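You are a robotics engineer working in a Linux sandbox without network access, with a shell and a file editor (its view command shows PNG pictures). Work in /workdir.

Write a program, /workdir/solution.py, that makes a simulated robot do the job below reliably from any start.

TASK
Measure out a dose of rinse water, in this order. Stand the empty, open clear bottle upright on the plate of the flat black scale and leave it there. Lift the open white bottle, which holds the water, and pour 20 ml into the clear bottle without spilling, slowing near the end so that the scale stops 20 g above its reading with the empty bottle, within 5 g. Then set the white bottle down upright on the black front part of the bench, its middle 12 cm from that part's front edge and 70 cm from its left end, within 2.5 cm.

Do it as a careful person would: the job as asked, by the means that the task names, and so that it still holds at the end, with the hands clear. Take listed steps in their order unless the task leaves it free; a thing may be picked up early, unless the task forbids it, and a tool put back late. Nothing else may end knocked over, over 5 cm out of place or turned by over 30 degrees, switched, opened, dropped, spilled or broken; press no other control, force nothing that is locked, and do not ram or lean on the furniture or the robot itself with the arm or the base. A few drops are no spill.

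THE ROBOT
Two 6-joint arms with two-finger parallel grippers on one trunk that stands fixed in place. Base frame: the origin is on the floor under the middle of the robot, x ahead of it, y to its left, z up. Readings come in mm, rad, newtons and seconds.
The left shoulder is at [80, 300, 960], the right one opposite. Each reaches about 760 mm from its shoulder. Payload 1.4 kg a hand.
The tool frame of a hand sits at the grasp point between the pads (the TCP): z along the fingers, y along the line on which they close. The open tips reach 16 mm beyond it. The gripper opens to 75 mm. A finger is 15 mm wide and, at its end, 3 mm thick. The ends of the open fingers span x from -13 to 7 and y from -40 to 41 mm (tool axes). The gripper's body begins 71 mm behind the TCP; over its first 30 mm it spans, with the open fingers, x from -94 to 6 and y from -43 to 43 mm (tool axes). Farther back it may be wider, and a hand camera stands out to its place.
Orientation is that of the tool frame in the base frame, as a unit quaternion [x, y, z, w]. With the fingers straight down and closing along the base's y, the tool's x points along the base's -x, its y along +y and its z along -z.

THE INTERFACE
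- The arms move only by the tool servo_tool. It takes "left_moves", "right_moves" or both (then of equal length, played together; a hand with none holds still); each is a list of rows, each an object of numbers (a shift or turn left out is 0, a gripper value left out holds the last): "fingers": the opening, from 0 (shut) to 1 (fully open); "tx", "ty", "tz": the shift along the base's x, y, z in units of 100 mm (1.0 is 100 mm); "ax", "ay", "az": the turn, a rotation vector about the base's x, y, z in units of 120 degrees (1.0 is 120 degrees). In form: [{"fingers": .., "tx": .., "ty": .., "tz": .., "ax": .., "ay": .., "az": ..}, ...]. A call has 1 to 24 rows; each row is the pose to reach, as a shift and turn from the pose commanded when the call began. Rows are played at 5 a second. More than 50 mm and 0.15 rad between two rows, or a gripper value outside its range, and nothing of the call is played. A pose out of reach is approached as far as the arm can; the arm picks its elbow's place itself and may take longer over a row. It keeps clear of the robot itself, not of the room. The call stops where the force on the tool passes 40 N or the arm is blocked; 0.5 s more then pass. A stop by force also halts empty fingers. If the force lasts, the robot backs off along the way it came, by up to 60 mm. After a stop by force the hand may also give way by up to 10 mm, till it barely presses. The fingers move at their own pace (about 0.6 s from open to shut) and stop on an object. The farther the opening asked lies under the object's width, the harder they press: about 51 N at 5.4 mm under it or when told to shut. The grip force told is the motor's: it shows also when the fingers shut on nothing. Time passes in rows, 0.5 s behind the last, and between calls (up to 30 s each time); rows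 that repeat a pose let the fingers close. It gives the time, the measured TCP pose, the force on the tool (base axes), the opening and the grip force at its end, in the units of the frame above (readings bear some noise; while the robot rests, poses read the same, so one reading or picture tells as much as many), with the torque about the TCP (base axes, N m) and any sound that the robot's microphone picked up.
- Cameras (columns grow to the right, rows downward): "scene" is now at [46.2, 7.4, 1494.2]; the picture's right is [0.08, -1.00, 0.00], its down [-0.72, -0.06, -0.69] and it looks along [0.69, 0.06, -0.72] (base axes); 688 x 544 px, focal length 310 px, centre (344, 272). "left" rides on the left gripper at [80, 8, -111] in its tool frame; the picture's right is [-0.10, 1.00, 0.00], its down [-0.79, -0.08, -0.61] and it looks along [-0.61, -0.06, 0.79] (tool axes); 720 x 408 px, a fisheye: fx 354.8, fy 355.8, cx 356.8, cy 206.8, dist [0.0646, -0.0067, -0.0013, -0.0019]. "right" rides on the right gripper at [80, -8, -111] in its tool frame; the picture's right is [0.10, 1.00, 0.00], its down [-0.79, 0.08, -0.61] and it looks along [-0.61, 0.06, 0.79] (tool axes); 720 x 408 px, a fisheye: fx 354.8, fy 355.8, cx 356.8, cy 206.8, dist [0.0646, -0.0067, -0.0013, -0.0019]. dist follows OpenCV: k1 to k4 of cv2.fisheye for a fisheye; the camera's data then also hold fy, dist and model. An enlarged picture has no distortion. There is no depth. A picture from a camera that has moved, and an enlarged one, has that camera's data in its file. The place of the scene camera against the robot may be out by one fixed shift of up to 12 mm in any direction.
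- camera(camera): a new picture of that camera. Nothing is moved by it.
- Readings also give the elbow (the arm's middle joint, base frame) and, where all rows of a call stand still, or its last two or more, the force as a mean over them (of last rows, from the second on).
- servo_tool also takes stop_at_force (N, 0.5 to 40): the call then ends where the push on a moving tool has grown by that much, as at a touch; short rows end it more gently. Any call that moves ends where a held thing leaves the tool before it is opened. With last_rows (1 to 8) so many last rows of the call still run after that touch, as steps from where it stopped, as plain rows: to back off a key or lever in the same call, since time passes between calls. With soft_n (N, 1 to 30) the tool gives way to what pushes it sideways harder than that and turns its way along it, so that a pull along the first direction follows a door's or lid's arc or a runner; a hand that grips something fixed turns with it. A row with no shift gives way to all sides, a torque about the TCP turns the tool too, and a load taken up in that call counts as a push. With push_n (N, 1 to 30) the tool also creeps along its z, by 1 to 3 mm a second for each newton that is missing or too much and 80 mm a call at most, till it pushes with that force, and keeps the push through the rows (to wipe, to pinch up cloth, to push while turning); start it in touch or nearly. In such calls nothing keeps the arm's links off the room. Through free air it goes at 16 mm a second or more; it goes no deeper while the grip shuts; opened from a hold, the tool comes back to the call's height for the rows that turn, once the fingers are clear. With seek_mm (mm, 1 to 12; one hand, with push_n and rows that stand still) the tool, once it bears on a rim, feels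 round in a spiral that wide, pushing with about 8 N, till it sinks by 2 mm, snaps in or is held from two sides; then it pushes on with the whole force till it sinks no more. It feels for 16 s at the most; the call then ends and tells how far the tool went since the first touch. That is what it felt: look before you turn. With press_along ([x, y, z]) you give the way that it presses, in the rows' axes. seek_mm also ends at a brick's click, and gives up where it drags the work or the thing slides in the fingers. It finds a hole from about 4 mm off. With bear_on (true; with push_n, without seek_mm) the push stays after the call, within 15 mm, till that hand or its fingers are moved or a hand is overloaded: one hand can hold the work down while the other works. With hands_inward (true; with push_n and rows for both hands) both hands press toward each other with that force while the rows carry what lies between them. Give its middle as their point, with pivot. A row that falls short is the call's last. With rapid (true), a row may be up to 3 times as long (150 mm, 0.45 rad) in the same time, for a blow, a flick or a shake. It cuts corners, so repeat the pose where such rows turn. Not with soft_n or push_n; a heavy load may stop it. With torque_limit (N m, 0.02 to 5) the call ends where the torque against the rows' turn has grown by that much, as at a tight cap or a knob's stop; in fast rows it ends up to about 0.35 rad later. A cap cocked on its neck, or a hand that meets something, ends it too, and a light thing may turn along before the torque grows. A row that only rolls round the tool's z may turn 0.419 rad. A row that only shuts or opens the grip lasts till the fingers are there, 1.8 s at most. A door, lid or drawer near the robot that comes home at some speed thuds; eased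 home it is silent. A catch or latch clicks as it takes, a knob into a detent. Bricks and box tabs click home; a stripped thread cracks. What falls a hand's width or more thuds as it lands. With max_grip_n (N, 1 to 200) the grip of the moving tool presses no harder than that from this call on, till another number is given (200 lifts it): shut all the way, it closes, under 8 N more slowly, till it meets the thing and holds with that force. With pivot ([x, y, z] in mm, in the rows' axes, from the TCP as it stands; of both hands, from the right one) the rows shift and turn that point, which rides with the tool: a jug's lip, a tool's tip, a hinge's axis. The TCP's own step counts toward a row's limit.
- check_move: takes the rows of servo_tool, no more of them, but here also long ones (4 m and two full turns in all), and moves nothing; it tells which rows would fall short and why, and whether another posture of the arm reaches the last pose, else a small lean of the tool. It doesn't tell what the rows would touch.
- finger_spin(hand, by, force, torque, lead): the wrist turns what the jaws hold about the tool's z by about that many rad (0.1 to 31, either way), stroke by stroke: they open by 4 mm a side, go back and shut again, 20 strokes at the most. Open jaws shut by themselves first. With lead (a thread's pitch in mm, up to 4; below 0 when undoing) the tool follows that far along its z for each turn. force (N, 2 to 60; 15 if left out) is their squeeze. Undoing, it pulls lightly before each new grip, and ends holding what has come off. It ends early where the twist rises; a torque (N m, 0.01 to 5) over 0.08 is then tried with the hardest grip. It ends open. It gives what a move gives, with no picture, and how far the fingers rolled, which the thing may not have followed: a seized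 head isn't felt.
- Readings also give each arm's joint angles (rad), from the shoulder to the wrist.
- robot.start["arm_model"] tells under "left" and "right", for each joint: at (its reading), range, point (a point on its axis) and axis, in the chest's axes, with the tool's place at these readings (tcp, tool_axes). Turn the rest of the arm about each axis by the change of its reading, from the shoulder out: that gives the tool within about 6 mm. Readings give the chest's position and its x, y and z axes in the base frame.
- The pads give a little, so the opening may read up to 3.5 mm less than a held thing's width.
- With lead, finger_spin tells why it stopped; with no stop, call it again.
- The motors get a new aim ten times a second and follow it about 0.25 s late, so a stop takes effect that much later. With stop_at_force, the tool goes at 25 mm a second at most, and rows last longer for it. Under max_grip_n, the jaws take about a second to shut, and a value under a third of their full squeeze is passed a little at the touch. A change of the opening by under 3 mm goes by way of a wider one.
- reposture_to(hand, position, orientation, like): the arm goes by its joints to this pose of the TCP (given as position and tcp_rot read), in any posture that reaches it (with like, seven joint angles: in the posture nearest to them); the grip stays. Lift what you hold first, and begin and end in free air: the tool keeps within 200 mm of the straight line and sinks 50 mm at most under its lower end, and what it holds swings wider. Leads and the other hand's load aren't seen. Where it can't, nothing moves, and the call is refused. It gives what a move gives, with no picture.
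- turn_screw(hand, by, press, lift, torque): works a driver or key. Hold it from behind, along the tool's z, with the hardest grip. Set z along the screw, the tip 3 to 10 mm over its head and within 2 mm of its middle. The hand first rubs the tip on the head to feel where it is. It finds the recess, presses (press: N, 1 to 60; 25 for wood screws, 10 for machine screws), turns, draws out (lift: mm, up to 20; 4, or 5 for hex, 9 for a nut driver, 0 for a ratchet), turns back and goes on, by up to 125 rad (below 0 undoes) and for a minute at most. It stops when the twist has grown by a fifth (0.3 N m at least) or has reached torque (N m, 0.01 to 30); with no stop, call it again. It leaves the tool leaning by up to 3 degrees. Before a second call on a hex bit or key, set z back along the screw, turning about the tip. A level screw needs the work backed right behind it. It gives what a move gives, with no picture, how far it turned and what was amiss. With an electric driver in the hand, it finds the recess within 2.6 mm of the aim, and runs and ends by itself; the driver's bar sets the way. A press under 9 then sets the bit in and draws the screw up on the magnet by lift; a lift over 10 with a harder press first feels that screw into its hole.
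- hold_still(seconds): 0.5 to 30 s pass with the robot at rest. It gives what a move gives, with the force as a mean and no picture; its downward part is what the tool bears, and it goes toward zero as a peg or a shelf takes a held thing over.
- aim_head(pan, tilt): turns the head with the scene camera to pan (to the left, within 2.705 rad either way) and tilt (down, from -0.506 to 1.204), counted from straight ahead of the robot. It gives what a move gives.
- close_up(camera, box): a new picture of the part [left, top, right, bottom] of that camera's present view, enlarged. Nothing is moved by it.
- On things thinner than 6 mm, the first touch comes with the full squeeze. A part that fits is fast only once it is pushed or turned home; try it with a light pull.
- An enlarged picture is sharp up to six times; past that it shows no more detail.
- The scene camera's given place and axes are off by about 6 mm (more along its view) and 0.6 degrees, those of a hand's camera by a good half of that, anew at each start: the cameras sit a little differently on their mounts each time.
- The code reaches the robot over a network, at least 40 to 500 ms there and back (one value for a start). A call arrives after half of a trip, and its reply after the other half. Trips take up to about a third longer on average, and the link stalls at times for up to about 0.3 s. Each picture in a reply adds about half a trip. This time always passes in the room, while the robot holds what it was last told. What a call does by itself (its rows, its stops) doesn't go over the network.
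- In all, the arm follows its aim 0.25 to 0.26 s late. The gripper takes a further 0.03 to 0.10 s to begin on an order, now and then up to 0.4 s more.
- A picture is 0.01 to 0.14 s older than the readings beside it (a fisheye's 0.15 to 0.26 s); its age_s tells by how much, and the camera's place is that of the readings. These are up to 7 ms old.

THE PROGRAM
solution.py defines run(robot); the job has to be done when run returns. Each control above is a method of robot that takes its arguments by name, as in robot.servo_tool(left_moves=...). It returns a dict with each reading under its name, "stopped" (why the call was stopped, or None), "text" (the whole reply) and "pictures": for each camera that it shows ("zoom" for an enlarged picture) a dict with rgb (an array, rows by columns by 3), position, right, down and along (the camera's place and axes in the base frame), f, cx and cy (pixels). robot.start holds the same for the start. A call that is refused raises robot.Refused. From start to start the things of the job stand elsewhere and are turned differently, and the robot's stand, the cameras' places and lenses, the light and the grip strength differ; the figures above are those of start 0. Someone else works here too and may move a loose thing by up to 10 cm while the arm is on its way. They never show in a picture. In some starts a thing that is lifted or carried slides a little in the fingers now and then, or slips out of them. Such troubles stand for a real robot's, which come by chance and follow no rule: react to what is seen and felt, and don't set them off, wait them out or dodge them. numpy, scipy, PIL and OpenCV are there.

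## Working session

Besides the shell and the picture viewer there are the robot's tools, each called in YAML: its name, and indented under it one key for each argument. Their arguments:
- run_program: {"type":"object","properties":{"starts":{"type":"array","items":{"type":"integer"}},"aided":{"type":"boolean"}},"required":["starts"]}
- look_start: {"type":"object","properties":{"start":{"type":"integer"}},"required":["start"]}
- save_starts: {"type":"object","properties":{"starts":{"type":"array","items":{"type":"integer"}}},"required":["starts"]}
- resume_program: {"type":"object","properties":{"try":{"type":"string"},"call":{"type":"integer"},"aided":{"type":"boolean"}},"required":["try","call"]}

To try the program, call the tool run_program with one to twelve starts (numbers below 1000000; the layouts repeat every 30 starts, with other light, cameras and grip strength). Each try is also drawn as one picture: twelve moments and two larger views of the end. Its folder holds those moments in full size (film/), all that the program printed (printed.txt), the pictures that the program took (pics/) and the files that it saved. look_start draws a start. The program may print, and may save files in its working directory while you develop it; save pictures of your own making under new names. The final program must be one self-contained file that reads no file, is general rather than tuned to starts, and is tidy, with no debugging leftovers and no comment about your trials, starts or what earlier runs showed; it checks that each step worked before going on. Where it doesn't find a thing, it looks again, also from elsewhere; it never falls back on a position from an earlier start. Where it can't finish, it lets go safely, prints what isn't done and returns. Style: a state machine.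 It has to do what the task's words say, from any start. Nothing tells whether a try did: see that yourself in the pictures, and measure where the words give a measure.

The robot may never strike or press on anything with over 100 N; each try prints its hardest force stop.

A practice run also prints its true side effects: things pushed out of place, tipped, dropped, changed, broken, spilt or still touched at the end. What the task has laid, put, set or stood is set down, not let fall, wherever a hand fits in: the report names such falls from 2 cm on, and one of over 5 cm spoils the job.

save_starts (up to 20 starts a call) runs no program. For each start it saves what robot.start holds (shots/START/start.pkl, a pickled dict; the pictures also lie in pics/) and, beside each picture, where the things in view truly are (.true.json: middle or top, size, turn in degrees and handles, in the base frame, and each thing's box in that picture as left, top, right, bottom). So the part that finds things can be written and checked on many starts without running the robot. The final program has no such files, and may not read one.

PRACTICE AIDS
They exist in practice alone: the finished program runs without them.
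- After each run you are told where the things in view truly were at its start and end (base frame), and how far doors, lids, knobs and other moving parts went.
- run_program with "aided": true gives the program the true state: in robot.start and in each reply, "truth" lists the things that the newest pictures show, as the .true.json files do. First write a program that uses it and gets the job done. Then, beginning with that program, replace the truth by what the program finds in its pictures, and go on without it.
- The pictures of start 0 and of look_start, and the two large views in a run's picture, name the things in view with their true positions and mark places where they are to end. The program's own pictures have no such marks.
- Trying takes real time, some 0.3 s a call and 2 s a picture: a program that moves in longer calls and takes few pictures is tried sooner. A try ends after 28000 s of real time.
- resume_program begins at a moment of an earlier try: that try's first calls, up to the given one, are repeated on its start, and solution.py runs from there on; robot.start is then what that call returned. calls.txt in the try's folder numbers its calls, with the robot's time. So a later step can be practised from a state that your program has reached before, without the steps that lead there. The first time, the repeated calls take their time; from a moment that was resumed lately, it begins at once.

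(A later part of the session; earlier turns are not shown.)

```bash
cd /workdir; cat src/c_robot.py; cat dev/x_log.py; cat dev/logs.py; cat dev/q5.py
```

```text
# ---------------------------------------------------------------- the robot

def eased(seconds):
    """The share of a move that is done after each of its rows, for a gentle start and end."""
    rows = int(5 * seconds) + 1
    t = np.arange(1, rows + 1) / rows
    return t - 0.6 * np.sin(2 * np.pi * t) / (2 * np.pi)


class Link:
    """The robot's controls, with the newest readings and the cameras' present views."""

    def __init__(self, robot):
        self.robot = robot
        self.readings = dict(robot.start)
        self.lenses = {name: Picture(data) for name, data in robot.start["pictures"].items()}
        self.arms = {side: Arm(self, side) for side in ("left", "right")}
        self.mounts = {}
        for side, arm in self.arms.items():
            place, axes = arm.pose()
            lens = self.lenses[side]
            self.mounts[side] = (axes.T @ (lens.origin - place), lens.axes @ axes)

    def call(self, control, **arguments):
        try:
            reply = getattr(self.robot, control)(**arguments)
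        except self.robot.Refused as refusal:
            raise Setback(f"{control} was refused: {refusal}") from refusal
        self.readings.update(reply)
        return reply

    def wait(self, seconds):
        self.call("hold_still", seconds=seconds)

    def look(self, camera):
        self.lenses[camera] = self.picture(camera, self.call("camera", camera=camera)["pictures"][camera])
        return self.lenses[camera]

    def picture(self, camera, data):
        picture = Picture(data)
        if camera in self.arms:
            self.arms[camera].true_up(picture)
        return picture

    def close_up(self, camera, points, margin):
        """An enlarged picture that takes in the points and a margin of so many mm round them."""
        lens = self.lenses[camera]
        if camera in self.arms:
            place, axes = self.arms[camera].pose()
            offset, mounted = self.mounts[camera]
            lens.origin, lens.axes = place + axes @ offset, mounted @ axes.T
        points = np.atleast_2d(points)
        pixels = lens.project(points)
        pad = margin * lens.focal[0] / np.linalg.norm(points - lens.origin, axis=1).min()
        full = np.array([lens.width, lens.height])
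        size = np.minimum(np.ptp(pixels, axis=0) + 2 * pad, full)
        low = np.clip((pixels.min(axis=0) + pixels.max(axis=0) - size) / 2, 0, full - size)
        box = [int(v) for v in (*low, *(low + size))]
        return self.picture(camera, self.call("close_up", camera=camera, box=box)["pictures"]["zoom"])


class Arm:
    """One arm. Its soft joints are sent ahead of their goal by their sag and their friction."""

    STIFFNESS = np.array([80.0, 70.0, 75.0, 10.0, 10.0, 10.0]) * 1000  # N mm per rad
    FRICTION = np.array([0.0035, 0.004, 0.0055, 0.0075, 0.0045, 0.0045])  # rad, with no torque on the joint
    FRICTION_PER_REACH = np.array([0.0, 0.016, 0.004, 0.0, 0.0, 0.0]) / 1000  # rad per mm
    FRICTION_PER_SAG = np.array([0.0, 0.08, 0.03, 0.0, 0.05, 0.05])
    READY = np.array([0.0, 0.3, 1.9, 0.0, 1.57, 0.0])  # the posture that all poses are reached from
    MAX_ROWS = 24

    def __init__(self, link, side):
        self.link, self.side = link, side
        model = link.readings["arm_model"][side]
        chest = np.array(link.readings["chest position"])
        self.used = [i for i, axis in enumerate(model["axis"]) if np.any(axis)]
        self.points = np.array(model["point"])[self.used] + chest
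        self.joint_axes = unit(np.array(model["axis"])[self.used])
        self.zero = np.array(model["at"])[self.used]
        self.limits = np.array(model["range"])[self.used]
        self.tcp = np.array(model["tcp"]) + chest
        self.tool = Rotation.from_matrix(np.array(model["tool_axes"]).T).as_matrix()
        self.skew = np.eye(3)  # how the hand is truly turned against its readings, in its own axes
        self.slip = np.zeros(3)  # how its camera truly lies against the given place, in the same axes
        self.base = self.points[0]
        self.aim = self.joints()
        self.bias = np.zeros(6)
        self.weight, self.weight_at = 0.0, np.zeros(3)

    def reading(self, name):
        return self.link.readings[f"{self.side}_{name}"]

    def forward(self, q):
        """The tool's place and axes at joint angles q, and its Jacobian."""
        axes, shift, points, spins = np.eye(3), np.zeros(3), [], []
        turns = Rotation.from_rotvec(self.joint_axes * (q - self.zero)[:, None]).as_matrix()
        for point, axis, rotation in zip(self.points, self.joint_axes, turns):
            points.append(axes @ point + shift)
            spins.append(axes @ axis)
            shift = shift + axes @ (point - rotation @ point)
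            axes = axes @ rotation
        place = axes @ self.tcp + shift
        jacobian = np.vstack([np.cross(spins, place - np.array(points)).T, np.array(spins).T])
        return place, axes @ self.tool @ self.skew, jacobian

    def inverse(self, place, axes, q):
        """The joint angles near q that come nearest to a pose, and by how many mm they miss it."""
        scale = np.array([1, 1, 1, 200, 200, 200.0])
        low, high = self.limits[:, 0] + 0.04, self.limits[:, 1] - 0.04
        low[2] = 0.42
        for _ in range(40):
            at, turned, jacobian = self.forward(q)
            miss = np.concatenate([place - at, turn_between(turned, axes)]) * scale
            if np.linalg.norm(miss) < 0.02:
                break
            jacobian = jacobian * scale[:, None]
            step = np.linalg.solve(jacobian.T @ jacobian + 25 * np.eye(6), jacobian.T @ miss)
            q = np.clip(q + step / max(1.0, np.abs(step).max() / 0.3), low, high)
        return q, np.linalg.norm(miss)

    def reaches(self, place, axes):
        return self.inverse(place, axes, self.READY)[1] < 1.0

    def joints(self):
        """The joint angles, sharpened by the finer reading of the tool's place."""
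        q = np.array(self.reading("joint angles"))[self.used]
        place, _, jacobian = self.forward(q)
        return q + np.linalg.pinv(jacobian[:3], rcond=0.1) @ (self.reading("position") - place)

    def pose(self):
        return self.forward(self.joints())[:2]

    def correct(self, rotation):
        """Take note that the hand is truly turned so much from where it was believed to be."""
        axes = self.pose()[1]
        self.skew = self.skew @ axes.T @ rotation @ axes

    def true_up(self, picture):
        """Put a picture of this hand's camera where that camera truly is."""
        place, axes = self.pose()
        rotation = axes @ self.skew @ axes.T
        picture.origin = place + rotation @ (picture.origin - place) + axes @ self.slip
        picture.axes = picture.axes @ rotation.T

    def give(self, q, weight):
        """How far the joints sag under a held weight, and half the width of their friction band."""
        place, axes, jacobian = self.forward(q)
        force = weight * UP
        sag = jacobian.T @ np.concatenate([force, np.cross(axes @ self.weight_at, force)]) / self.STIFFNESS
        reach = np.linalg.norm((place - self.base)[:2])
        return sag, self.FRICTION + self.FRICTION_PER_REACH * reach + self.FRICTION_PER_SAG * np.abs(sag)

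    def follow(self, poses, weight=None):
        """Take the tool through poses, one a row, while the held weight changes to the given one."""
        weights = np.linspace(self.weight, self.weight if weight is None else weight, len(poses) + 1)[1:]
        first = before = q = self.joints()
        sag, band = self.give(q, self.weight)
        play = np.clip(self.aim - q - sag - self.bias, -band, band)
        aims = []
        for (place, axes), held in zip(poses, weights):
            goal, miss = self.inverse(place, axes, q)
            if miss > 15:
                raise Setback(f"the {self.side} arm cannot reach {np.round(place)}")
            sag, band = self.give(goal, held)
            play = np.clip(play + 4 * (goal - q), -band, band)
            aims.append(goal + sag + self.bias + play)
            before, q = (q, goal) if np.abs(goal - q).max() > 1e-4 else (before, goal)
        self.send(aims)
        self.weight = weights[-1]
        self.learn(first, np.sign(q - before))

    def send(self, aims, fingers=None, **options):
        """Send joint aims as rows of servo_tool, split up where a row would be too long."""
        steps, last = [], self.aim
        for aim in aims:
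            (a, a_axes, _), (b, b_axes, _) = self.forward(last), self.forward(aim)
            parts = int(max(np.linalg.norm(b - a) / 46, np.linalg.norm(turn_between(a_axes, b_axes)) / 0.14)) + 1
            steps += list(np.linspace(last, aim, parts + 1)[1:])
            last = aim
        for start in range(0, len(steps), self.MAX_ROWS):
            origin, origin_axes, _ = self.forward(self.aim)
            batch, rows = steps[start:start + self.MAX_ROWS], []
            for aim in batch:
                place, axes, _ = self.forward(aim)
                values = [*(place - origin) / 100, *turn_between(origin_axes, axes) / np.radians(120)]
                row = dict(zip(("tx", "ty", "tz", "ax", "ay", "az"), map(float, values)))
                rows.append(row if fingers is None else {**row, "fingers": fingers})
            reply = self.link.call("servo_tool", **{f"{self.side}_moves": rows}, **options)
            self.aim = batch[-1]
            if reply["stopped"]:
                self.aim, self.bias = self.joints(), np.zeros(6)
                raise Setback(f"the {self.side} arm was stopped: {reply['stopped']}")

    def learn(self, first, way):
        """Shift the friction band so that it fits where the joints have come to rest."""
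        q = self.joints()
        sag, band = self.give(q, self.weight)
        lead = self.aim - q - sag
        ran = (q - first) * way > 0.008
        self.bias = np.where(ran, self.bias / 2 + (lead - way * band) / 4, self.bias)
        self.bias = np.clip(self.bias, lead - band, lead + band)

    def move(self, place, axes, speed=120.0):
        """Go straight to a pose at so many mm a second."""
        start, start_axes = self.pose()
        rotation = turn_between(start_axes, axes)
        shares = eased(max(np.linalg.norm(place - start) / speed, np.linalg.norm(rotation) / 0.5))
        self.follow([(start + s * (place - start), turn(s * rotation) @ start_axes) for s in shares])

    def settle(self, place, axes, within, speed=120.0):
        """Go straight to a pose and correct until the readings are within so many mm of it."""
        for _ in range(4):
            self.move(place, axes, speed)
            if np.linalg.norm(self.pose()[0] - place) <= within:
                break

    def travel(self, place, axes):
        """Go to a pose through free air, turning all joints evenly."""
        start = self.joints()
        way = self.inverse(place, axes, self.READY)[0] - start
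        self.follow([self.forward(start + s * way)[:2] for s in eased(np.abs(way).max() / 0.5)])

    def touch_down(self, place, axes):
        """Lower the held thing round the place where it should land, until the tool stays behind its aim."""
        lags, bias = [], self.bias
        for height in range(26, -31, -4):
            self.follow([(place + height * UP, axes)] * 2)
            self.bias = bias
            lags.append(self.pose()[0][2] - place[2] - height)
            if lags[-1] - min(lags[-3:]) > 5.5:
                return self.follow([(self.pose()[0], axes)] * 2, weight=0.0)
        raise Setback(f"the {self.side} hand found nothing to set its load on")

    def park(self):
        """Draw the hand straight back and up, and swing it aside, where it hides nothing from the head."""
        azimuth = 70 if self.side == "left" else -70
        parked = (self.base + 290 * heading(azimuth)) * [1, 1, 0] + 1000 * UP
        place, axes = self.pose()
        if np.linalg.norm(place - parked) < 30:
            return
        facing = bearing(axes[:, 1]) - 90
        back = np.clip(np.linalg.norm((place - self.base)[:2]) - 330, 0, 90)
        if back > 5:
            self.move(place - back * heading(facing) + back / 2 * UP, axes, speed=80)
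        self.move(self.pose()[0] * [1, 1, 0] + 1000 * UP, hand_axes(facing, 35), speed=150)
        self.travel(parked, hand_axes(azimuth, 35))

    def grip(self, fingers, **options):
        """Work the fingers while the arm stands still."""
        self.send([self.aim] * 5, fingers=fingers, **options)


# ---- dev: logging only, the truth is printed but never steers
import pickle, time, sys, traceback
np.set_printoptions(precision=1,suppress=True,linewidth=200)
NAMES={'left':'clear spray bottle','right':'alcohol refill bottle'}
class Logged:
    def __init__(s,robot):
        s.r=robot; s.start=robot.start; s.Refused=robot.Refused; s.T={}; s.tag=''; s.n=0; s.clock=0; s.note('start',{},robot.start,0)
    def note(s,name,k,r,dt):
        for t in r.get('truth',[]):
            o=s.T.get(t['name']); s.T[t['name']]=t
            if o and 'centre' in t and np.linalg.norm(np.array(o['centre'])-t['centre'])>8 and not any(b.held and NAMES[b.arm.side]==t['name'] for b in (JOB[0].clear,JOB[0].white)) and 'bottle' in t['name']+' ' or o and t['name']=='parcel scale' and np.linalg.norm(np.array(o['centre'])-t['centre'])>5:
                print('   ## TRUE MOVE',t['name'],o['centre'],t['centre'],t.get('tilt'))
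        s.clock=r.get('clock',s.clock)
        d={a:v for a,v in r.items() if a not in('pictures','text','truth')}
        d['truth']={t['name']:t for t in r.get('truth',[]) if 'bottle' in t['name'] or 'scale' in t['name'] or 'bench' in t['name']}
        d['pics']={c:{**p,'rgb':cv2.imencode('.png',np.ascontiguousarray(p['rgb'][:,:,::-1]),[cv2.IMWRITE_PNG_COMPRESSION,1])[1].tobytes()} for c,p in r.get('pictures',{}).items()}
        f=sys._getframe(); st=[]
        while f:
            if f.f_code.co_name not in('f','note','call','close_up','look','send','follow'): st.append(f.f_code.co_name)
            if f.f_code.co_name=='run': break
            f=f.f_back
        arms={h:dict(skew=a.skew,slip=a.slip,bias=a.bias,aim=a.aim) for h,a in JOB[0].link.arms.items()} if JOB else {}
        with open('log.pkl','ab') as f: pickle.dump(dict(name=name,args=k,reply=d,dt=dt,tag=st[0],stack=st,arms=arms),f)
        odd=[(a,v) for a,v in r.items() if a not in s.start and v!='' and not any(w in a for w in('joints allow','mean force','truth','text'))]
        if r.get('stopped') or odd: print('   !!',s.n,name,r.get('stopped'),odd)
        s.n+=1
    def __getattr__(s,name):
        def f(**k):
            t=time.time(); r=getattr(s.r,name)(**k); s.note(name,k,r,time.time()-t); return r
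        return f
JOB=[]; LOG=[]
def say(*a): print(f'{LOG[0].clock:6.1f} #{LOG[0].n-1:3d}',*a)
def tfoot(side):
    t=LOG[0].T.get(NAMES[side]); return np.array([*t['centre'][:2],t['foot_top_z'][0]]) if t else np.full(3,np.nan)
def ttilt(side): return LOG[0].T.get(NAMES[side],{}).get('tilt')
def after(cls,name,show):
    old=getattr(cls,name)
    def f(s,*a,**k):
        r=old(s,*a,**k)
        try: show(s,r,*a,**k)
        except Exception as e: print('show',name,repr(e))
        return r
    setattr(cls,name,f)
Q=[]
after(Shape,'fit',lambda s,r,*a:Q.append(round(r[2],2)))
def q():
    r=list(Q); Q.clear(); return r
def skew(a): return np.degrees(Rotation.from_matrix(a.skew).as_rotvec())
def truelip():
    t=LOG[0].T.get(NAMES['right']); J=JOB[0]
    if not t: return ''
    u=J.white.arm.pose()[1]@J.white.axes_at_grip.T@UP; hz=unit(u*[1,1,0]); tl=np.radians(t['tilt'])
    lip=np.array(t['centre'])+75*(hz*np.sin(tl)+UP*np.cos(tl))+11*(hz*np.cos(tl)-UP*np.sin(tl))-tfoot('left')-180*UP
    return f"tilt {J.spout.tilt:.1f} read {np.degrees(np.arccos(u[2])):.1f} true {t['tilt']} lip {np.array([lip@heading(128),lip@heading(38),lip[2]])}"
after(Bottle,'look_for',lambda s,r,m,sp,o=None:say('  look_for',s.name,sp,q(),None if r is None else r-tfoot(s.arm.side)))
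after(Bottle,'sight',lambda s,r,sp:say('  sight',s.name,sp,q(),'arm-true',s.foot+s.offset-tfoot(s.arm.side),'skew',skew(s.arm),'slip',s.arm.slip,'tilt',ttilt(s.arm.side)))
after(Bottle,'off_centre',lambda s,r:say('    off centre %.1f'%r))
after(Bottle,'approach',lambda s,r:say('  approached; true foot',tfoot(s.arm.side),ttilt(s.arm.side),'was',s.was))
after(Bottle,'confirm',lambda s,r:setattr(s,'was',tfoot(s.arm.side)))
after(Bottle,'pick_up',lambda s,r:say('  picked',s.name,s.arm.reading('gripper_width'),s.arm.reading('grasp_force')))
after(Bottle,'set_down',lambda s,r,*a:say('  set',s.name,'offset',s.offset))
after(Scale,'read',lambda s,r:say('  grams',r,truelip() if JOB[0].spout.tilt>0 else ''))
after(Spout,'glance',lambda s,r,sp:say('  glance',q(),'err',np.array([r[1]@heading(128),r[1]@heading(38),r[1][2]]),truelip()))
after(Job,'find_things',lambda s,r:say('  goal err',s.goal-(np.array(LOG[0].T['repair bench']['top'])+[-330,-100,0]) if LOG[0].T else s.goal,'display',s.scale.centre,s.scale.yaw))
def _td(self,place,axes,old=Arm.touch_down):
    fol=self.follow; lags=[]
    def f(poses,**k): fol(poses,**k); lags.append(self.pose()[0][2]-poses[-1][0][2])
    self.follow=f
    try: old(self,place,axes)
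    finally: del self.follow; say('  lags',np.array(lags),'landed at %.1f'%(self.pose()[0][2]-place[2]))
    if LOG[0].T: self.link.look(self.side); say('  before opening',tfoot(self.side),ttilt(self.side))
Arm.touch_down=_td
def _state(name):
    old=getattr(Job,name)
    def f(s):
        say(name.upper(),f'[{time.time()-T0[0]:.0f} s]')
        try: return old(s)
        except Setback: say('  qualities',q()); raise
    setattr(Job,name,f)
T0=[0]
for _s in State:
    if _s is not State.DONE: _state(_s.name.lower())
def run(robot):
    T0[0]=time.time(); JOB.clear(); LOG[:]=[Logged(robot)]
    try:
        JOB.append(Job(LOG[0])); JOB[0].run(); say('END',f'[{time.time()-T0[0]:.0f} s]')
    except Exception: print(traceback.format_exc())
import pickle,cv2,numpy as np
def read(run):
    out=[]
    with open(f'/workdir/runs/{run}/log.pkl','rb') as f:
        while True:
            try: out.append(pickle.load(f))
            except EOFError: break
    st={}; T={}
    for i,e in enumerate(out):
        st={**st,**e['reply']}; T={**T,**e['reply'].get('truth',{})}; e['state']=st; e['T']=T; e['i']=i
    return out
def pic(e,c=None):
    P=e['reply']['pics']; p=dict(P[c] if c else list(P.values())[0]); p['rgb']=cv2.imdecode(np.frombuffer(p['rgb'],np.uint8),1)[:,:,::-1].copy(); return p
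def pics(log,*tags): return [e for e in log[1:] if e['reply']['pics'] and (not tags or e['tag'] in tags)]
from V import *
L=read(sys.argv[1]); a,b=int(sys.argv[2]),int(sys.argv[3])
ims=[]
for e in L[a:b]:
    if e['tag']=='read' and e['reply']['pics']:
        p=Picture(pic(e)); im=(255*(p.rgb[:400,100:600,::-1]/255)**.6).astype(np.uint8); im=cv2.resize(im,(300,240)); cv2.putText(im,str(e['i']),(5,20),0,.7,(0,255,0),2); ims.append(im)
while len(ims)%5: ims.append(ims[0]*0)
cv2.imwrite('v/a.png',np.vstack([np.hstack(ims[i:i+5]) for i in range(0,len(ims),5)]))
```

```bash
cd /workdir; cut -c1-200 runs/018_start25/printed.txt | head -60; ls runs/018_start25 runs/018_start25/pics | head -60
```

```text
   0.0 #  0 SURVEY [0 s]
  30.7 # 26   qualities []
SURVEY: the scale's display cannot be read
  30.7 # 26 RECOVER [76 s]
  30.7 # 26 SURVEY [76 s]
  47.9 # 46   qualities []
SURVEY: the scale's display cannot be read
  47.9 # 46 RECOVER [138 s]
  47.9 # 46 SURVEY [138 s]
  65.2 # 66   qualities []
SURVEY: the scale's display cannot be read
  65.2 # 66 RECOVER [201 s]
  65.2 # 66 SURVEY [201 s]
  82.2 # 86   qualities []
SURVEY: the scale's display cannot be read
  82.2 # 86 RECOVER [264 s]
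  82.2 # 86 SURVEY [264 s]
  99.0 #106   qualities []
SURVEY: the scale's display cannot be read
  99.0 #106 RECOVER [320 s]
  99.0 #106 SURVEY [320 s]
 115.9 #126   qualities []
SURVEY: the scale's display cannot be read
 115.9 #126 RECOVER [376 s]
 115.9 #126 SURVEY [376 s]
 132.8 #146   qualities []
SURVEY: the scale's display cannot be read
 132.8 #146 RECOVER [424 s]
 132.8 #146 SURVEY [424 s]
 149.8 #166   qualities []
SURVEY: the scale's display cannot be read
 149.8 #166 RECOVER [473 s]
Not done: stand the clear bottle on the scale, pour the dose, set the white bottle down at its goal
 149.8 #166 END [473 s]
runs/018_start25:
calls.txt
film
film.png
log.pkl
pics
printed.txt
solution.py

runs/018_start25/pics:
000_left.json
000_left.png
000_right.json
000_right.png
000_scene.json
000_scene.png
010_scene.json
010_scene.png
011_zoom.json
011_zoom.png
012_zoom.json
012_zoom.png
013_zoom.json
013_zoom.png
015_scene.json
015_scene.png
016_zoom.json
016_zoom.png
017_zoom.json
017_zoom.png
018_zoom.json
018_zoom.png
020_scene.json
020_scene.png
021_zoom.json
021_zoom.png
022_zoom.json
022_zoom.png
023_zoom.json
023_zoom.png
025_scene.json
025_scene.png
026_zoom.json
026_zoom.png
027_zoom.json
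027_zoom.png
028_zoom.json
028_zoom.png
030_scene.json
030_scene.png
031_zoom.json
031_zoom.png
032_zoom.json
032_zoom.png
033_zoom.json
033_zoom.png
035_scene.json
035_scene.png
036_zoom.json
036_zoom.png
```

View /workdir/runs/018_start25/pics/011_zoom.png

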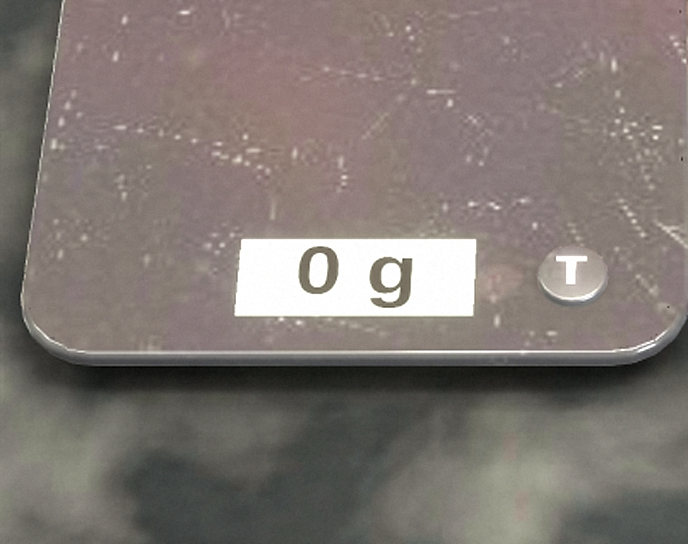

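View /workdir/runs/018_start25/pics/010_scene.png

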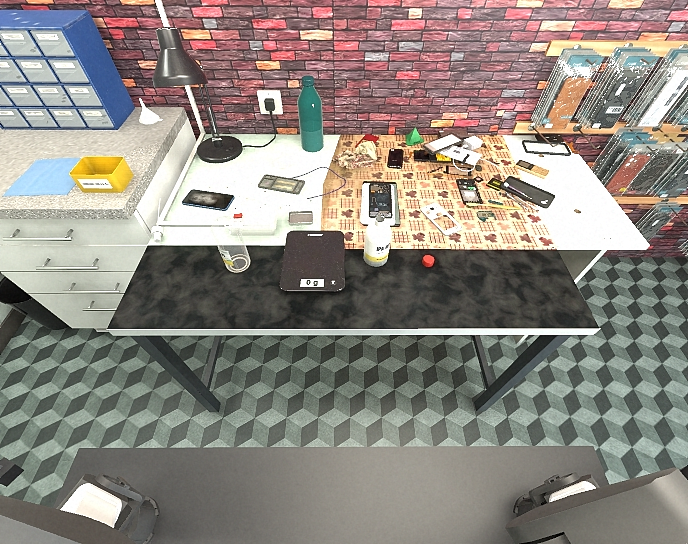

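```bash
cd /workdir; cat dev/V.py; grep -v "^ *[0-9.]* # *[0-9]*   " runs/018_start28/printed.txt | cut -c1-160
```

```text
import sys,time,json,pickle; sys.path.insert(0,'/workdir/dev')
for f in ('a_base','b1_scale','b2_fit'): exec(open(f'/workdir/src/{f}.py').read())
import os
for f in ('b3_see',):
    if os.path.exists(f'/workdir/src/{f}.py'): exec(open(f'/workdir/src/{f}.py').read())
from logs import *; from mont import mont
np.set_printoptions(precision=1,suppress=True,linewidth=200)
CLEAR,WHITE=CLEAR_BOTTLE,WHITE_BOTTLE
NAME={id(CLEAR):'clear spray bottle',id(WHITE):'alcohol refill bottle'}
def tfoot(e,b):
    t=e['T'][NAME[id(b)]]; return np.array([*t['centre'][:2],t['foot_top_z'][0]])
def toolpose(e,h):
    S=e['state']; return np.array(S[h+'_position']), Rotation.from_quat(S[h+'_tcp_rot']).as_matrix()
def toolpic(e,h):
    p=Picture(pic(e)); P,R=toolpose(e,h)
    p.origin=R.T@(p.origin-P); p.axes=p.axes@R; return p
def draw(p,marks,k=1,im=None,col=(0,255,0),gamma=1):
    if im is None:
        im=cv2.resize(np.ascontiguousarray(p.rgb[:,:,::-1]),None,fx=k,fy=k,interpolation=cv2.INTER_CUBIC); im=(255*(im/255)**gamma).astype(np.uint8)
    a=(p.project(marks[:,0])+.5)*k-.5; d=unit(p.project(marks[:,0]+.1*marks[:,1])-p.project(marks[:,0]))
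    for q,v in zip(a,d):
        if np.abs(q).max()<5000:
            cv2.circle(im,tuple(np.round(q*16).astype(int)),20,col,-1,cv2.LINE_AA,4)
    return im
def moved(marks,R,t):
    m=marks@R.T; m[:,0]+=t; return m
def free5(p,foot,pivot,xy,z,deg):
    r=unit((foot-p.origin)*[1,1,0]); s=np.cross(UP,r); d=np.linalg.norm((foot-p.origin)[:2])
    return [slide(xy*r),swing(p,UP,np.degrees(xy/d),p.origin),slide(z*UP),swing(p,r,deg,pivot),swing(p,s,deg,pivot)]
   0.0 #  0 SURVEY [0 s]
  16.4 # 11 FETCH_CLEAR [38 s]
  40.8 # 27 PLACE_CLEAR [103 s]
  60.5 # 43 TARE [164 s]
  66.5 # 51 FETCH_WHITE [187 s]
  87.0 # 67 BRING [261 s]
   !! 71 servo_tool stopped in row 5 (right hand): the held thing left the tool; the commanded pose is now the measured one [('stopped in row 5 (right hand)', '
BRING: the right arm was stopped: stopped in row 5 (right hand): the held thing left the tool; the commanded pose is now the measured one
  91.5 # 71 RECOVER [284 s]
  93.5 # 72 SURVEY [286 s]
 111.8 # 83 TARE [339 s]
 124.8 # 92 FETCH_WHITE [368 s]
 145.5 #108 BRING [424 s]
 156.6 #117 AIM [472 s]
 169.9 #126 POUR [582 s]
POUR: the scale's display cannot be read
 248.3 #208 RECOVER [1750 s]
 270.6 #224 SURVEY [1814 s]
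 287.7 #235 TARE [1849 s]
 300.2 #244 FETCH_WHITE [1872 s]
   !! 258 servo_tool stopped in row 4 (right hand): the held thing left the tool; the commanded pose is now the measured one [('stopped in row 4 (right hand)', 
FETCH_WHITE: the right arm was stopped: stopped in row 4 (right hand): the held thing left the tool; the commanded pose is now the measured one
 319.9 #258 RECOVER [1911 s]
 321.9 #259 SURVEY [1913 s]
 339.6 #270 TARE [1947 s]
 352.7 #279 FETCH_WHITE [1965 s]
 373.2 #295 BRING [2006 s]
 384.5 #304 AIM [2038 s]
 397.5 #313 POUR [2087 s]
POUR: the scale's display cannot be read
 409.8 #332 RECOVER [2151 s]
 431.2 #348 SURVEY [2192 s]
 448.1 #359 TARE [2215 s]
 461.0 #368 FETCH_WHITE [2230 s]
   !! 382 servo_tool stopped in row 4 (right hand): the held thing left the tool; the commanded pose is now the measured one [('stopped in row 4 (right hand)', 
FETCH_WHITE: the right arm was stopped: stopped in row 4 (right hand): the held thing left the tool; the commanded pose is now the measured one
 480.7 #382 RECOVER [2263 s]
 482.7 #383 SURVEY [2265 s]
 500.8 #394 TARE [2292 s]
 514.6 #403 FETCH_WHITE [2307 s]
 537.9 #421 BRING [2351 s]
 549.7 #430 AIM [2384 s]
 565.2 #439 POUR [2444 s]
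POUR: the scale's display cannot be read
 572.1 #447 RECOVER [2477 s]
 593.7 #463 SURVEY [2536 s]
 610.9 #474 TARE [2563 s]
 624.9 #483 FETCH_WHITE [2582 s]
FETCH_WHITE: the white bottle has moved
 635.8 #491 RECOVER [2609 s]
 635.8 #491 SURVEY [2609 s]
 654.1 #502 TARE [2649 s]
 668.4 #511 FETCH_WHITE [2674 s]
FETCH_WHITE: the right hand does not see the white bottle where it should be
 673.9 #515 RECOVER [2691 s]
Not done: pour the dose, set the white bottle down at its goal
 691.7 #521 END [2717 s]
```

```bash
cd /workdir; sed -n 1,175p runs/018_start28/printed.txt | cut -c1-175 | grep -v "off centre"
```

```text
   0.0 #  0 SURVEY [0 s]
  16.4 #  9   grams 0 
  16.4 # 10   look_for white bottle 85 [0.9] [-5.2 -5.6  0. ]
  16.4 # 11   look_for clear bottle 85 [1.04] [-3.8  5.2  0. ]
  16.4 # 11   goal err [-7.7 -2.7  0. ] display [491.3  19.2 778. ] 0.0
  16.4 # 11 FETCH_CLEAR [38 s]
  23.6 # 14   look_for clear bottle 12 [1.06] [-3.9  5.2 -0. ]
  23.6 # 15   sight clear bottle 20 [0.88] arm-true [ 1.2  4.  -3.8] skew [-1.3 -0.8  1.3] slip [3.8 5.4 1.8] tilt 0
  27.4 # 17   sight clear bottle 8 [0.87] arm-true [ 1.9  4.8 -4.9] skew [-1.5 -0.7  1.5] slip [3.8 5.4 1.8] tilt 0
  29.6 # 19   sight clear bottle 8 [0.95] arm-true [ 2.5  2.7 -4.4] skew [-1.6 -0.5  1.7] slip [3.8 5.4 1.8] tilt 0
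  31.8 # 21   sight clear bottle 8 [1.05] arm-true [ 1.6 -0.2 -4.4] skew [-1.6 -0.4  1.7] slip [3.8 5.4 1.8] tilt 0
  33.7 # 23   sight clear bottle 8 [1.02] arm-true [ 1.8 -0.3 -3.9] skew [-1.6 -0.4  1.7] slip [3.8 5.4 1.8] tilt 0
  35.7 # 24   approached; true foot [557. 248. 760.] 0 was [557. 248. 760.]
  40.8 # 27   picked clear bottle 65.5 16.5
  40.8 # 27 PLACE_CLEAR [103 s]
  40.8 # 28   grams 0 
  44.3 # 30   grams 0 
  56.8 # 40   lags [ 1.   0.3 -0.1  0.4  0.2  0.   1.1  4.2  7.8  0.2] landed at 2.0
  56.8 # 41   before opening [578.  -1. 778.] 1
  60.5 # 43   set clear bottle offset [ 7.7 -7.6 -1.9]
  60.5 # 43 TARE [164 s]
  62.1 # 45   sight clear bottle 14 [1.01] arm-true [ 3.2  6.7 -3.2] skew [-1.7 -0.3  1.8] slip [3.8 5.4 1.8] tilt 0
  64.0 # 47   grams 38 
  65.2 # 49   grams 38 
  66.5 # 51   grams 38 
  66.5 # 51 FETCH_WHITE [187 s]
  71.3 # 54   look_for white bottle 12 [0.93] [-5.2 -5.6  0. ]
  71.3 # 55   sight white bottle 20 [0.76] arm-true [-0.5 -1.1  6.7] skew [ 1.3  2.7 -2.3] slip [-3.9  1.2  2. ] tilt 0
  74.8 # 57   sight white bottle 8 [0.79] arm-true [ 1.  -0.9  8.1] skew [ 1.4  2.3 -2.7] slip [-3.9  1.2  2. ] tilt 0
  76.8 # 59   sight white bottle 8 [0.84] arm-true [-1.3  1.2  9.4] skew [ 1.4  1.9 -2.7] slip [-3.9  1.2  2. ] tilt 0
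  78.9 # 61   sight white bottle 8 [0.84] arm-true [-2.2  4.8  9.6] skew [ 1.4  1.8 -2.7] slip [-3.9  1.2  2. ] tilt 0
  80.3 # 63   sight white bottle 8 [0.84] arm-true [-2.8  5.   9.9] skew [ 1.4  2.  -2.6] slip [-3.9  1.2  2. ] tilt 0
  82.2 # 64   approached; true foot [ 609. -177.  760.] 0 was [ 609. -177.  760.]
  87.0 # 67   picked white bottle 67.9 32.4
  87.0 # 67 BRING [261 s]
  87.0 # 68   look_for clear bottle 12 [1.04] [-4.3 -1.6  0. ]
  88.6 # 70   sight clear bottle 14 [1.01] arm-true [ 3.2  6.6 -3.9] skew [-1.8 -0.2  1.9] slip [3.8 5.4 1.8] tilt 0
   !! 71 servo_tool stopped in row 5 (right hand): the held thing left the tool; the commanded pose is now the measured one [('stopped in row 5 (right hand)', 'the held thing 
  91.5 # 71   qualities []
BRING: the right arm was stopped: stopped in row 5 (right hand): the held thing left the tool; the commanded pose is now the measured one
  91.5 # 71 RECOVER [284 s]
  93.5 # 72 SURVEY [286 s]
 111.8 # 81   grams 38 
 111.8 # 82   look_for clear bottle 35 [1.1] [-4.4 -1.6  0. ]
 111.8 # 83   look_for white bottle 85 [0.93] [-3.8 -5.2  0. ]
 111.8 # 83   goal err [-7.7 -2.1  0. ] display [491.9  19.5 778. ] 0.0
 111.8 # 83 TARE [339 s]
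 120.6 # 86   sight clear bottle 14 [1.0] arm-true [ 2.7  3.  -3.8] skew [-1.6  0.1  1.7] slip [3.8 5.4 1.8] tilt 0
 122.3 # 88   grams 38 
 123.5 # 90   grams 38 
 124.8 # 92   grams 38 
 124.8 # 92 FETCH_WHITE [368 s]
 129.8 # 95   look_for white bottle 12 [0.92] [-3.8 -5.3  0. ]
 129.8 # 96   sight white bottle 20 [0.7] arm-true [ 1.8  1.  11.6] skew [ 1.2  1.2 -2.3] slip [-4.   1.2  2.3] tilt 0
 133.2 # 98   sight white bottle 8 [0.67] arm-true [ 1.7  0.4 11.4] skew [ 1.2  1.5 -2.3] slip [-4.   1.2  2.3] tilt 0
 135.1 #100   sight white bottle 8 [0.78] arm-true [-0.5  1.9 11.8] skew [ 1.4  1.1 -2.8] slip [-4.   1.2  2.3] tilt 0
 137.1 #102   sight white bottle 8 [0.8] arm-true [-1.2  6.  11.1] skew [ 1.4  1.1 -2.9] slip [-4.   1.2  2.3] tilt 0
 138.8 #104   sight white bottle 8 [0.8] arm-true [-2.2  6.1 11.5] skew [ 1.4  1.4 -2.8] slip [-4.   1.2  2.3] tilt 0
 140.6 #105   approached; true foot [ 653. -150.  760.] 0 was [ 653. -150.  760.]
 145.5 #108   picked white bottle 66.3 33.6
 145.5 #108 BRING [424 s]
 145.5 #109   look_for clear bottle 12 [1.06] [-4.3 -1.6  0. ]
 147.2 #111   sight clear bottle 14 [1.04] arm-true [ 3.3  6.6 -4. ] skew [-1.8 -0.2  1.9] slip [3.8 5.4 1.8] tilt 0
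 153.5 #114   glance [0.61, 1.59] err [ 0.4  2.8 -2.3] tilt 55.0 read 54.6 true 53 lip [-27.9   2.6  14.4]
 156.6 #116   sight clear bottle 14 [0.97] arm-true [ 4.   6.  -3.3] skew [-2.1  0.1  2.3] slip [3.8 5.4 1.8] tilt 0
 156.6 #117   glance [0.71, 1.55] err [-0.5  2.3 -2.2] tilt 55.0 read 54.7 true 53 lip [-27.9   2.5  15.4]
 156.6 #117 AIM [472 s]
 160.5 #119   glance [0.61, 1.47] err [ 0.2 -0.6  0.5] tilt 63.0 read 63.0 true 61 lip [-5.9  1.  24.7]
 163.6 #121   glance [0.62, 1.37] err [ 0.3 -0.3  1.9] tilt 68.0 read 68.2 true 66 lip [-2.9  2.9 22.5]
 166.4 #123   glance [0.63, 1.38] err [ 0.5 -2.8  1.1] tilt 72.0 read 71.7 true 68 lip [-2.2  2.9 15.9]
 169.9 #125   sight clear bottle 14 [0.96] arm-true [ 2.6  5.2 -3.8] skew [-1.6 -0.4  1.7] slip [3.8 5.4 1.8] tilt 0
 169.9 #126   glance [0.55, 1.21] err [-0.5 -2.6  1. ] tilt 72.0 read 71.9 true 68 lip [-1.4  3.5 15.9]
 169.9 #126 POUR [582 s]
 174.0 #128   grams 38 tilt 72.0 read 72.1 true 69 lip [-1.6  5.8 14.6]
 175.3 #130   glance [0.58, 1.19] err [-0.  -0.1 -0. ] tilt 72.5 read 72.8 true 69 lip [-3.4  8.3 16.6]
 175.3 #131   grams 38 tilt 72.5 read 72.8 true 69 lip [-2.8  7.5 16.6]
 178.5 #133   glance [0.6, 1.16] err [-0.   0.2 -0.9] tilt 73.0 read 73.2 true 70 lip [-1.1  6.6 13.3]
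 178.5 #134   grams 38 tilt 73.0 read 73.2 true 70 lip [-1.1  6.6 13.3]
 181.6 #136   glance [0.56, 1.16] err [-0.1 -0.1 -0.4] tilt 73.5 read 73.8 true 70 lip [-1.3  5.6 11.3]
 181.6 #137   grams 38 tilt 73.5 read 73.8 true 70 lip [-1.3  5.6 11.3]
 185.0 #139   glance [0.57, 1.17] err [0.1 0.2 0.2] tilt 74.0 read 74.3 true 71 lip [-0.4  5.  12. ]
 185.0 #140   grams 38 tilt 74.0 read 74.3 true 71 lip [ 0.4  5.6 12. ]
 188.0 #142   glance [0.57, 1.17] err [0.1 0.4 0.1] tilt 74.5 read 74.2 true 71 lip [ 0.4  5.6 12. ]
 188.0 #143   grams 38 tilt 74.5 read 74.2 true 71 lip [ 0.4  5.6 13. ]
 191.3 #145   glance [0.58, 1.17] err [-0.1 -0.1 -0.2] tilt 75.0 read 75.0 true 72 lip [-0.8  5.5 13.7]
 191.3 #146   grams 38 tilt 75.0 read 75.0 true 72 lip [-0.8  5.5 13.7]
 194.6 #148   glance [0.58, 1.1] err [ 0.  -0.1  0.6] tilt 75.5 read 75.5 true 72 lip [ 0.6  5.3 11.7]
 194.6 #149   grams 38 tilt 75.5 read 75.5 true 72 lip [ 0.6  5.3 11.7]
 197.8 #151   glance [0.56, 1.08] err [ 0.   0.1 -0. ] tilt 76.0 read 76.2 true 73 lip [ 0.   5.2 10.4]
 197.8 #152   grams 38 tilt 76.0 read 76.2 true 73 lip [ 0.   5.2 11.4]
 201.1 #154   glance [0.58, 1.07] err [ 0.  -0.   0.4] tilt 76.5 read 76.8 true 73 lip [ 0.   5.1 12.4]
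 201.1 #155   grams 38 tilt 76.5 read 76.8 true 73 lip [ 0.8  5.7 12.4]
 204.4 #157   glance [0.57, 1.05] err [ 0.1  0.3 -0.1] tilt 77.0 read 77.1 true 74 lip [-0.2  7.  13.1]
 204.4 #158   grams 38 tilt 77.0 read 77.1 true 74 lip [-0.2  7.  13.1]
 207.4 #160   glance [0.57, 1.07] err [-0.1 -0.4 -0. ] tilt 77.5 read 77.5 true 74 lip [0.2 4.9 9.1]
 207.4 #161   grams 38 tilt 77.5 read 77.5 true 74 lip [0.2 4.9 9.1]
 210.6 #163   glance [0.59, 1.06] err [-0.   0.  -0.1] tilt 78.0 read 78.3 true 75 lip [2.6 5.5 9.8]
 210.6 #164   grams 38 tilt 78.0 read 78.3 true 75 lip [2.6 5.5 9.8]
 213.3 #166   glance [0.59, 1.06] err [ 0.1  0.6 -0.1] tilt 78.5 read 78.5 true 75 lip [2.  6.1 9.8]
 213.3 #167   grams 38 tilt 78.5 read 78.5 true 75 lip [ 2.   6.1 10.8]
 217.1 #170   glance [0.58, 1.02] err [-0.1 -0.4  0.2] tilt 79.0 read 79.5 true 76 lip [ 0.5  5.3 10.5]
 217.1 #171   grams 38 tilt 79.0 read 79.5 true 76 lip [ 0.5  5.3 10.5]
 220.0 #173   glance [0.57, 1.0] err [0.1 0.1 0.4] tilt 79.5 read 79.8 true 76 lip [ 0.5  5.1 11.5]
 220.0 #174   grams 38 tilt 79.5 read 79.8 true 76 lip [ 0.5  5.1 11.5]
 223.4 #176   glance [0.58, 1.01] err [ 0.   0.2 -0.1] tilt 80.0 read 80.3 true 77 lip [ 0.8  6.3 13.2]
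 223.4 #177   grams 38 tilt 80.0 read 80.3 true 77 lip [ 1.6  6.9 13.2]
 226.4 #179   glance [0.57, 1.0] err [-0.  -0.2  0.4] tilt 80.5 read 80.6 true 77 lip [ 1.6  6.6 12.2]
 226.4 #180   grams 38 tilt 80.5 read 80.6 true 77 lip [ 1.6  6.6 12.2]
 229.5 #182   glance [0.59, 0.96] err [-0.  -0.2  0. ] tilt 81.0 read 81.0 true 78 lip [1.5 5.6 9.8]
 229.5 #183   grams 38 tilt 81.0 read 81.0 true 78 lip [1.5 5.6 9.8]
 232.7 #185   glance [0.57, 0.94] err [-0.  -0.  -0.2] tilt 81.5 read 81.6 true 78 lip [ 1.7  6.6 10.8]
 232.7 #186   grams 39 tilt 81.5 read 81.6 true 78 lip [ 1.7  6.6 10.8]
 235.4 #188   glance [0.59, 0.94] err [0.1 0.3 0. ] tilt 82.0 read 82.1 true 79 lip [1.  6.3 9.5]
 235.4 #189   grams 44 tilt 82.0 read 82.1 true 79 lip [1.  6.3 9.5]
 238.8 #191   grams 44 tilt 82.0 read 82.0 true 79 lip [1.  6.3 9.5]
 239.9 #193   glance [0.57, 0.93] err [-0.1 -0.  -0.7] tilt 82.5 read 82.9 true 80 lip [1.  6.6 9.2]
 239.9 #194   grams 47 tilt 82.5 read 82.9 true 80 lip [1.  6.6 9.2]
 243.0 #196   grams 48 tilt 82.5 read 82.9 true 80 lip [1.  6.5 9.2]
 244.1 #198   grams 49 tilt 83.0 read 83.0 true 80 lip [1.6 5.8 8.2]
 245.4 #200   grams 51 tilt 83.0 read 83.1 true 80 lip [1.6 5.8 8.2]
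 246.7 #204   grams 53 tilt 83.0 read 83.1 true 80 lip [1.6 5.8 9.2]
 248.3 #208   qualities []
POUR: the scale's display cannot be read
 248.3 #208 RECOVER [1750 s]
 266.9 #221   lags [ 0.4  0.2  1.   1.4  1.9  1.9  1.5  5.5  9.7 -0.3] landed at 3.4
 266.9 #222   before opening [ 657. -147.  759.] 3
 270.6 #224   set white bottle offset [ 6.3 13.6 15. ]
 270.6 #224 SURVEY [1814 s]
 287.7 #233   grams 54 
 287.7 #234   look_for clear bottle 35 [1.05] [-3.8 -1.6  0. ]
 287.7 #235   look_for white bottle 85 [0.96] [-4.1 -4.8  0. ]
 287.7 #235   goal err [-7.6 -2.3  0. ] display [492.3  20.2 778. ] -1.2730331420898438
 287.7 #235 TARE [1849 s]
 296.0 #238   sight clear bottle 14 [1.0] arm-true [ 1.1  4.4 -5. ] skew [-1.7  0.4  1.8] slip [3.8 5.4 1.8] tilt 0
 297.7 #240   grams 54 
 299.0 #242   grams 54 
 300.2 #244   grams 54 
 300.2 #244 FETCH_WHITE [1872 s]
 305.4 #247   look_for white bottle 12 [0.94] [-4.1 -4.7  0. ]
 305.4 #248   sight white bottle 20 [0.56] arm-true [21.3  5.8 15. ] skew [ 0.9  0.8 -2. ] slip [-3.8  1.   2.4] tilt 0
 308.7 #250   sight white bottle 8 [0.61] arm-true [ 8.4  5.6 13.7] skew [ 0.9  1.2 -1.9] slip [-3.8  1.   2.4] tilt 0
 310.5 #252   sight white bottle 8 [0.87] arm-true [-1.9  5.8 10.7] skew [ 1.2  1.3 -2.9] slip [-3.8  1.   2.4] tilt 0
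 312.4 #254   sight white bottle 8 [0.84] arm-true [-3.5  6.2  9.9] skew [ 1.2  1.8 -3.1] slip [-3.8  1.   2.4] tilt 0
 314.4 #255   approached; true foot [ 660. -146.  760.] 0 was [ 660. -146.  760.]
   !! 258 servo_tool stopped in row 4 (right hand): the held thing left the tool; the commanded pose is now the measured one [('stopped in row 4 (right hand)', 'the held thing
 319.9 #258   qualities []
FETCH_WHITE: the right arm was stopped: stopped in row 4 (right hand): the held thing left the tool; the commanded pose is now the measured one
 319.9 #258 RECOVER [1911 s]
 321.9 #259 SURVEY [1913 s]
 339.6 #268   grams 54 
 339.6 #269   look_for clear bottle 35 [1.05] [-3.9 -1.6  0. ]
 339.6 #270   look_for white bottle 85 [0.92] [-3.7 -5.2  0. ]
 339.6 #270   goal err [-7.7 -1.7  0. ] display [492.4  20.2 778. ] -1.0050888061523438
 339.6 #270 TARE [1947 s]
 348.5 #273   sight clear bottle 14 [0.95] arm-true [ 3.4  4.2 -4.2] skew [-1.7  0.6  1.8] slip [3.8 5.4 1.8] tilt 0
 350.2 #275   grams 54 
 351.4 #277   grams 54 
 352.7 #279   grams 54 
 352.7 #279 FETCH_WHITE [1965 s]
 357.7 #282   look_for white bottle 12 [0.95] [-3.6 -5.3  0. ]
```

```bash
cd /workdir; python dev/q5.py 018_start28 190 209; cp v/a.png v/b.png;  python dev/q5.py 018_start28 313 333
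```

```text
(no output)
```

View /workdir/v/b.png

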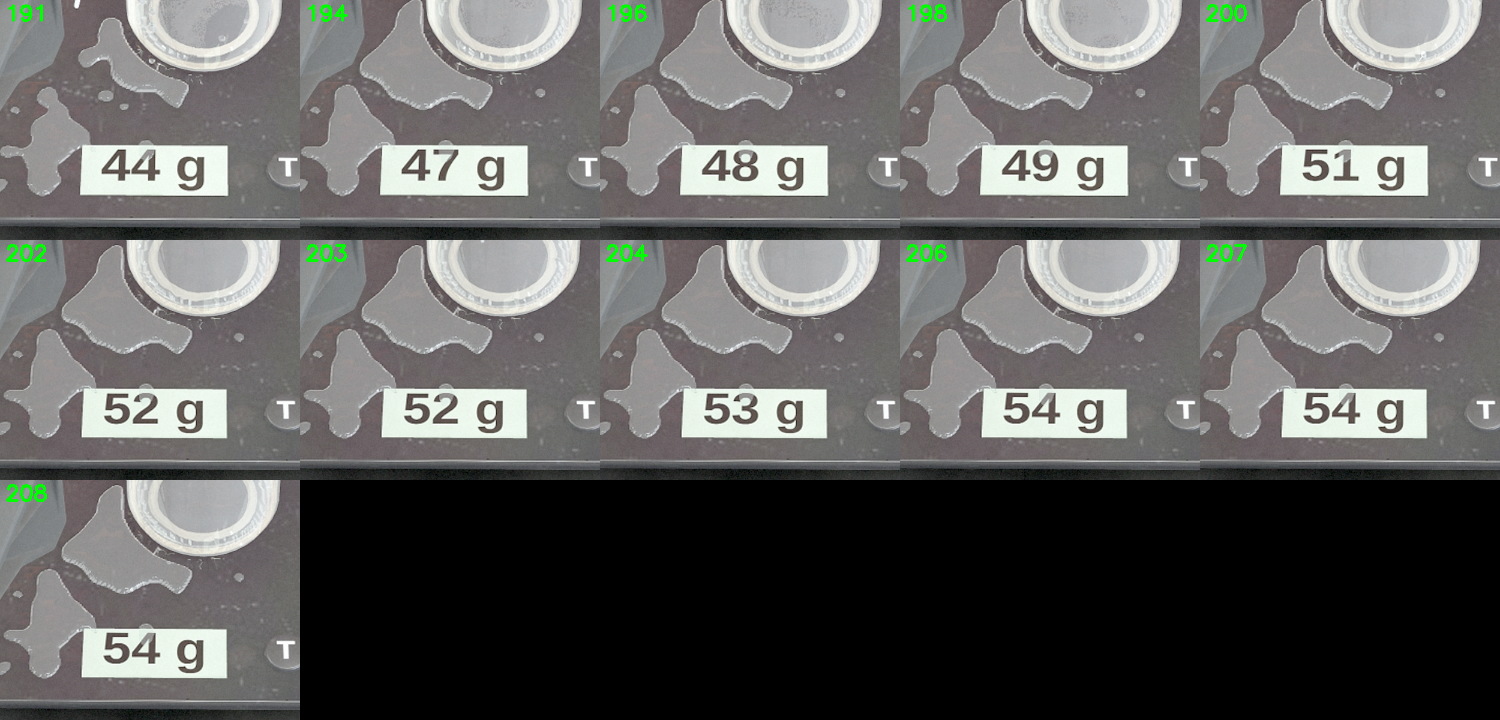

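```bash
cd /workdir; cat dev/s3.py; python dev/s3.py 018_start28 114 117 123 126 185 188 193 313; python dev/q5.py 018_start28 180 191; cp v/a.png v/b.png; python dev/s3.py 018_start28 117 123 126 185 188 193
```

```text
from V import *
L=read(sys.argv[1]); ims=[]
for i in map(int,sys.argv[2:]): ims.append(pic(L[i])['rgb'][::-1,::-1,::-1][160:600,170:550])
mont([np.ascontiguousarray(i) for i in ims],5,h=340,out='/workdir/v/a.png')
```

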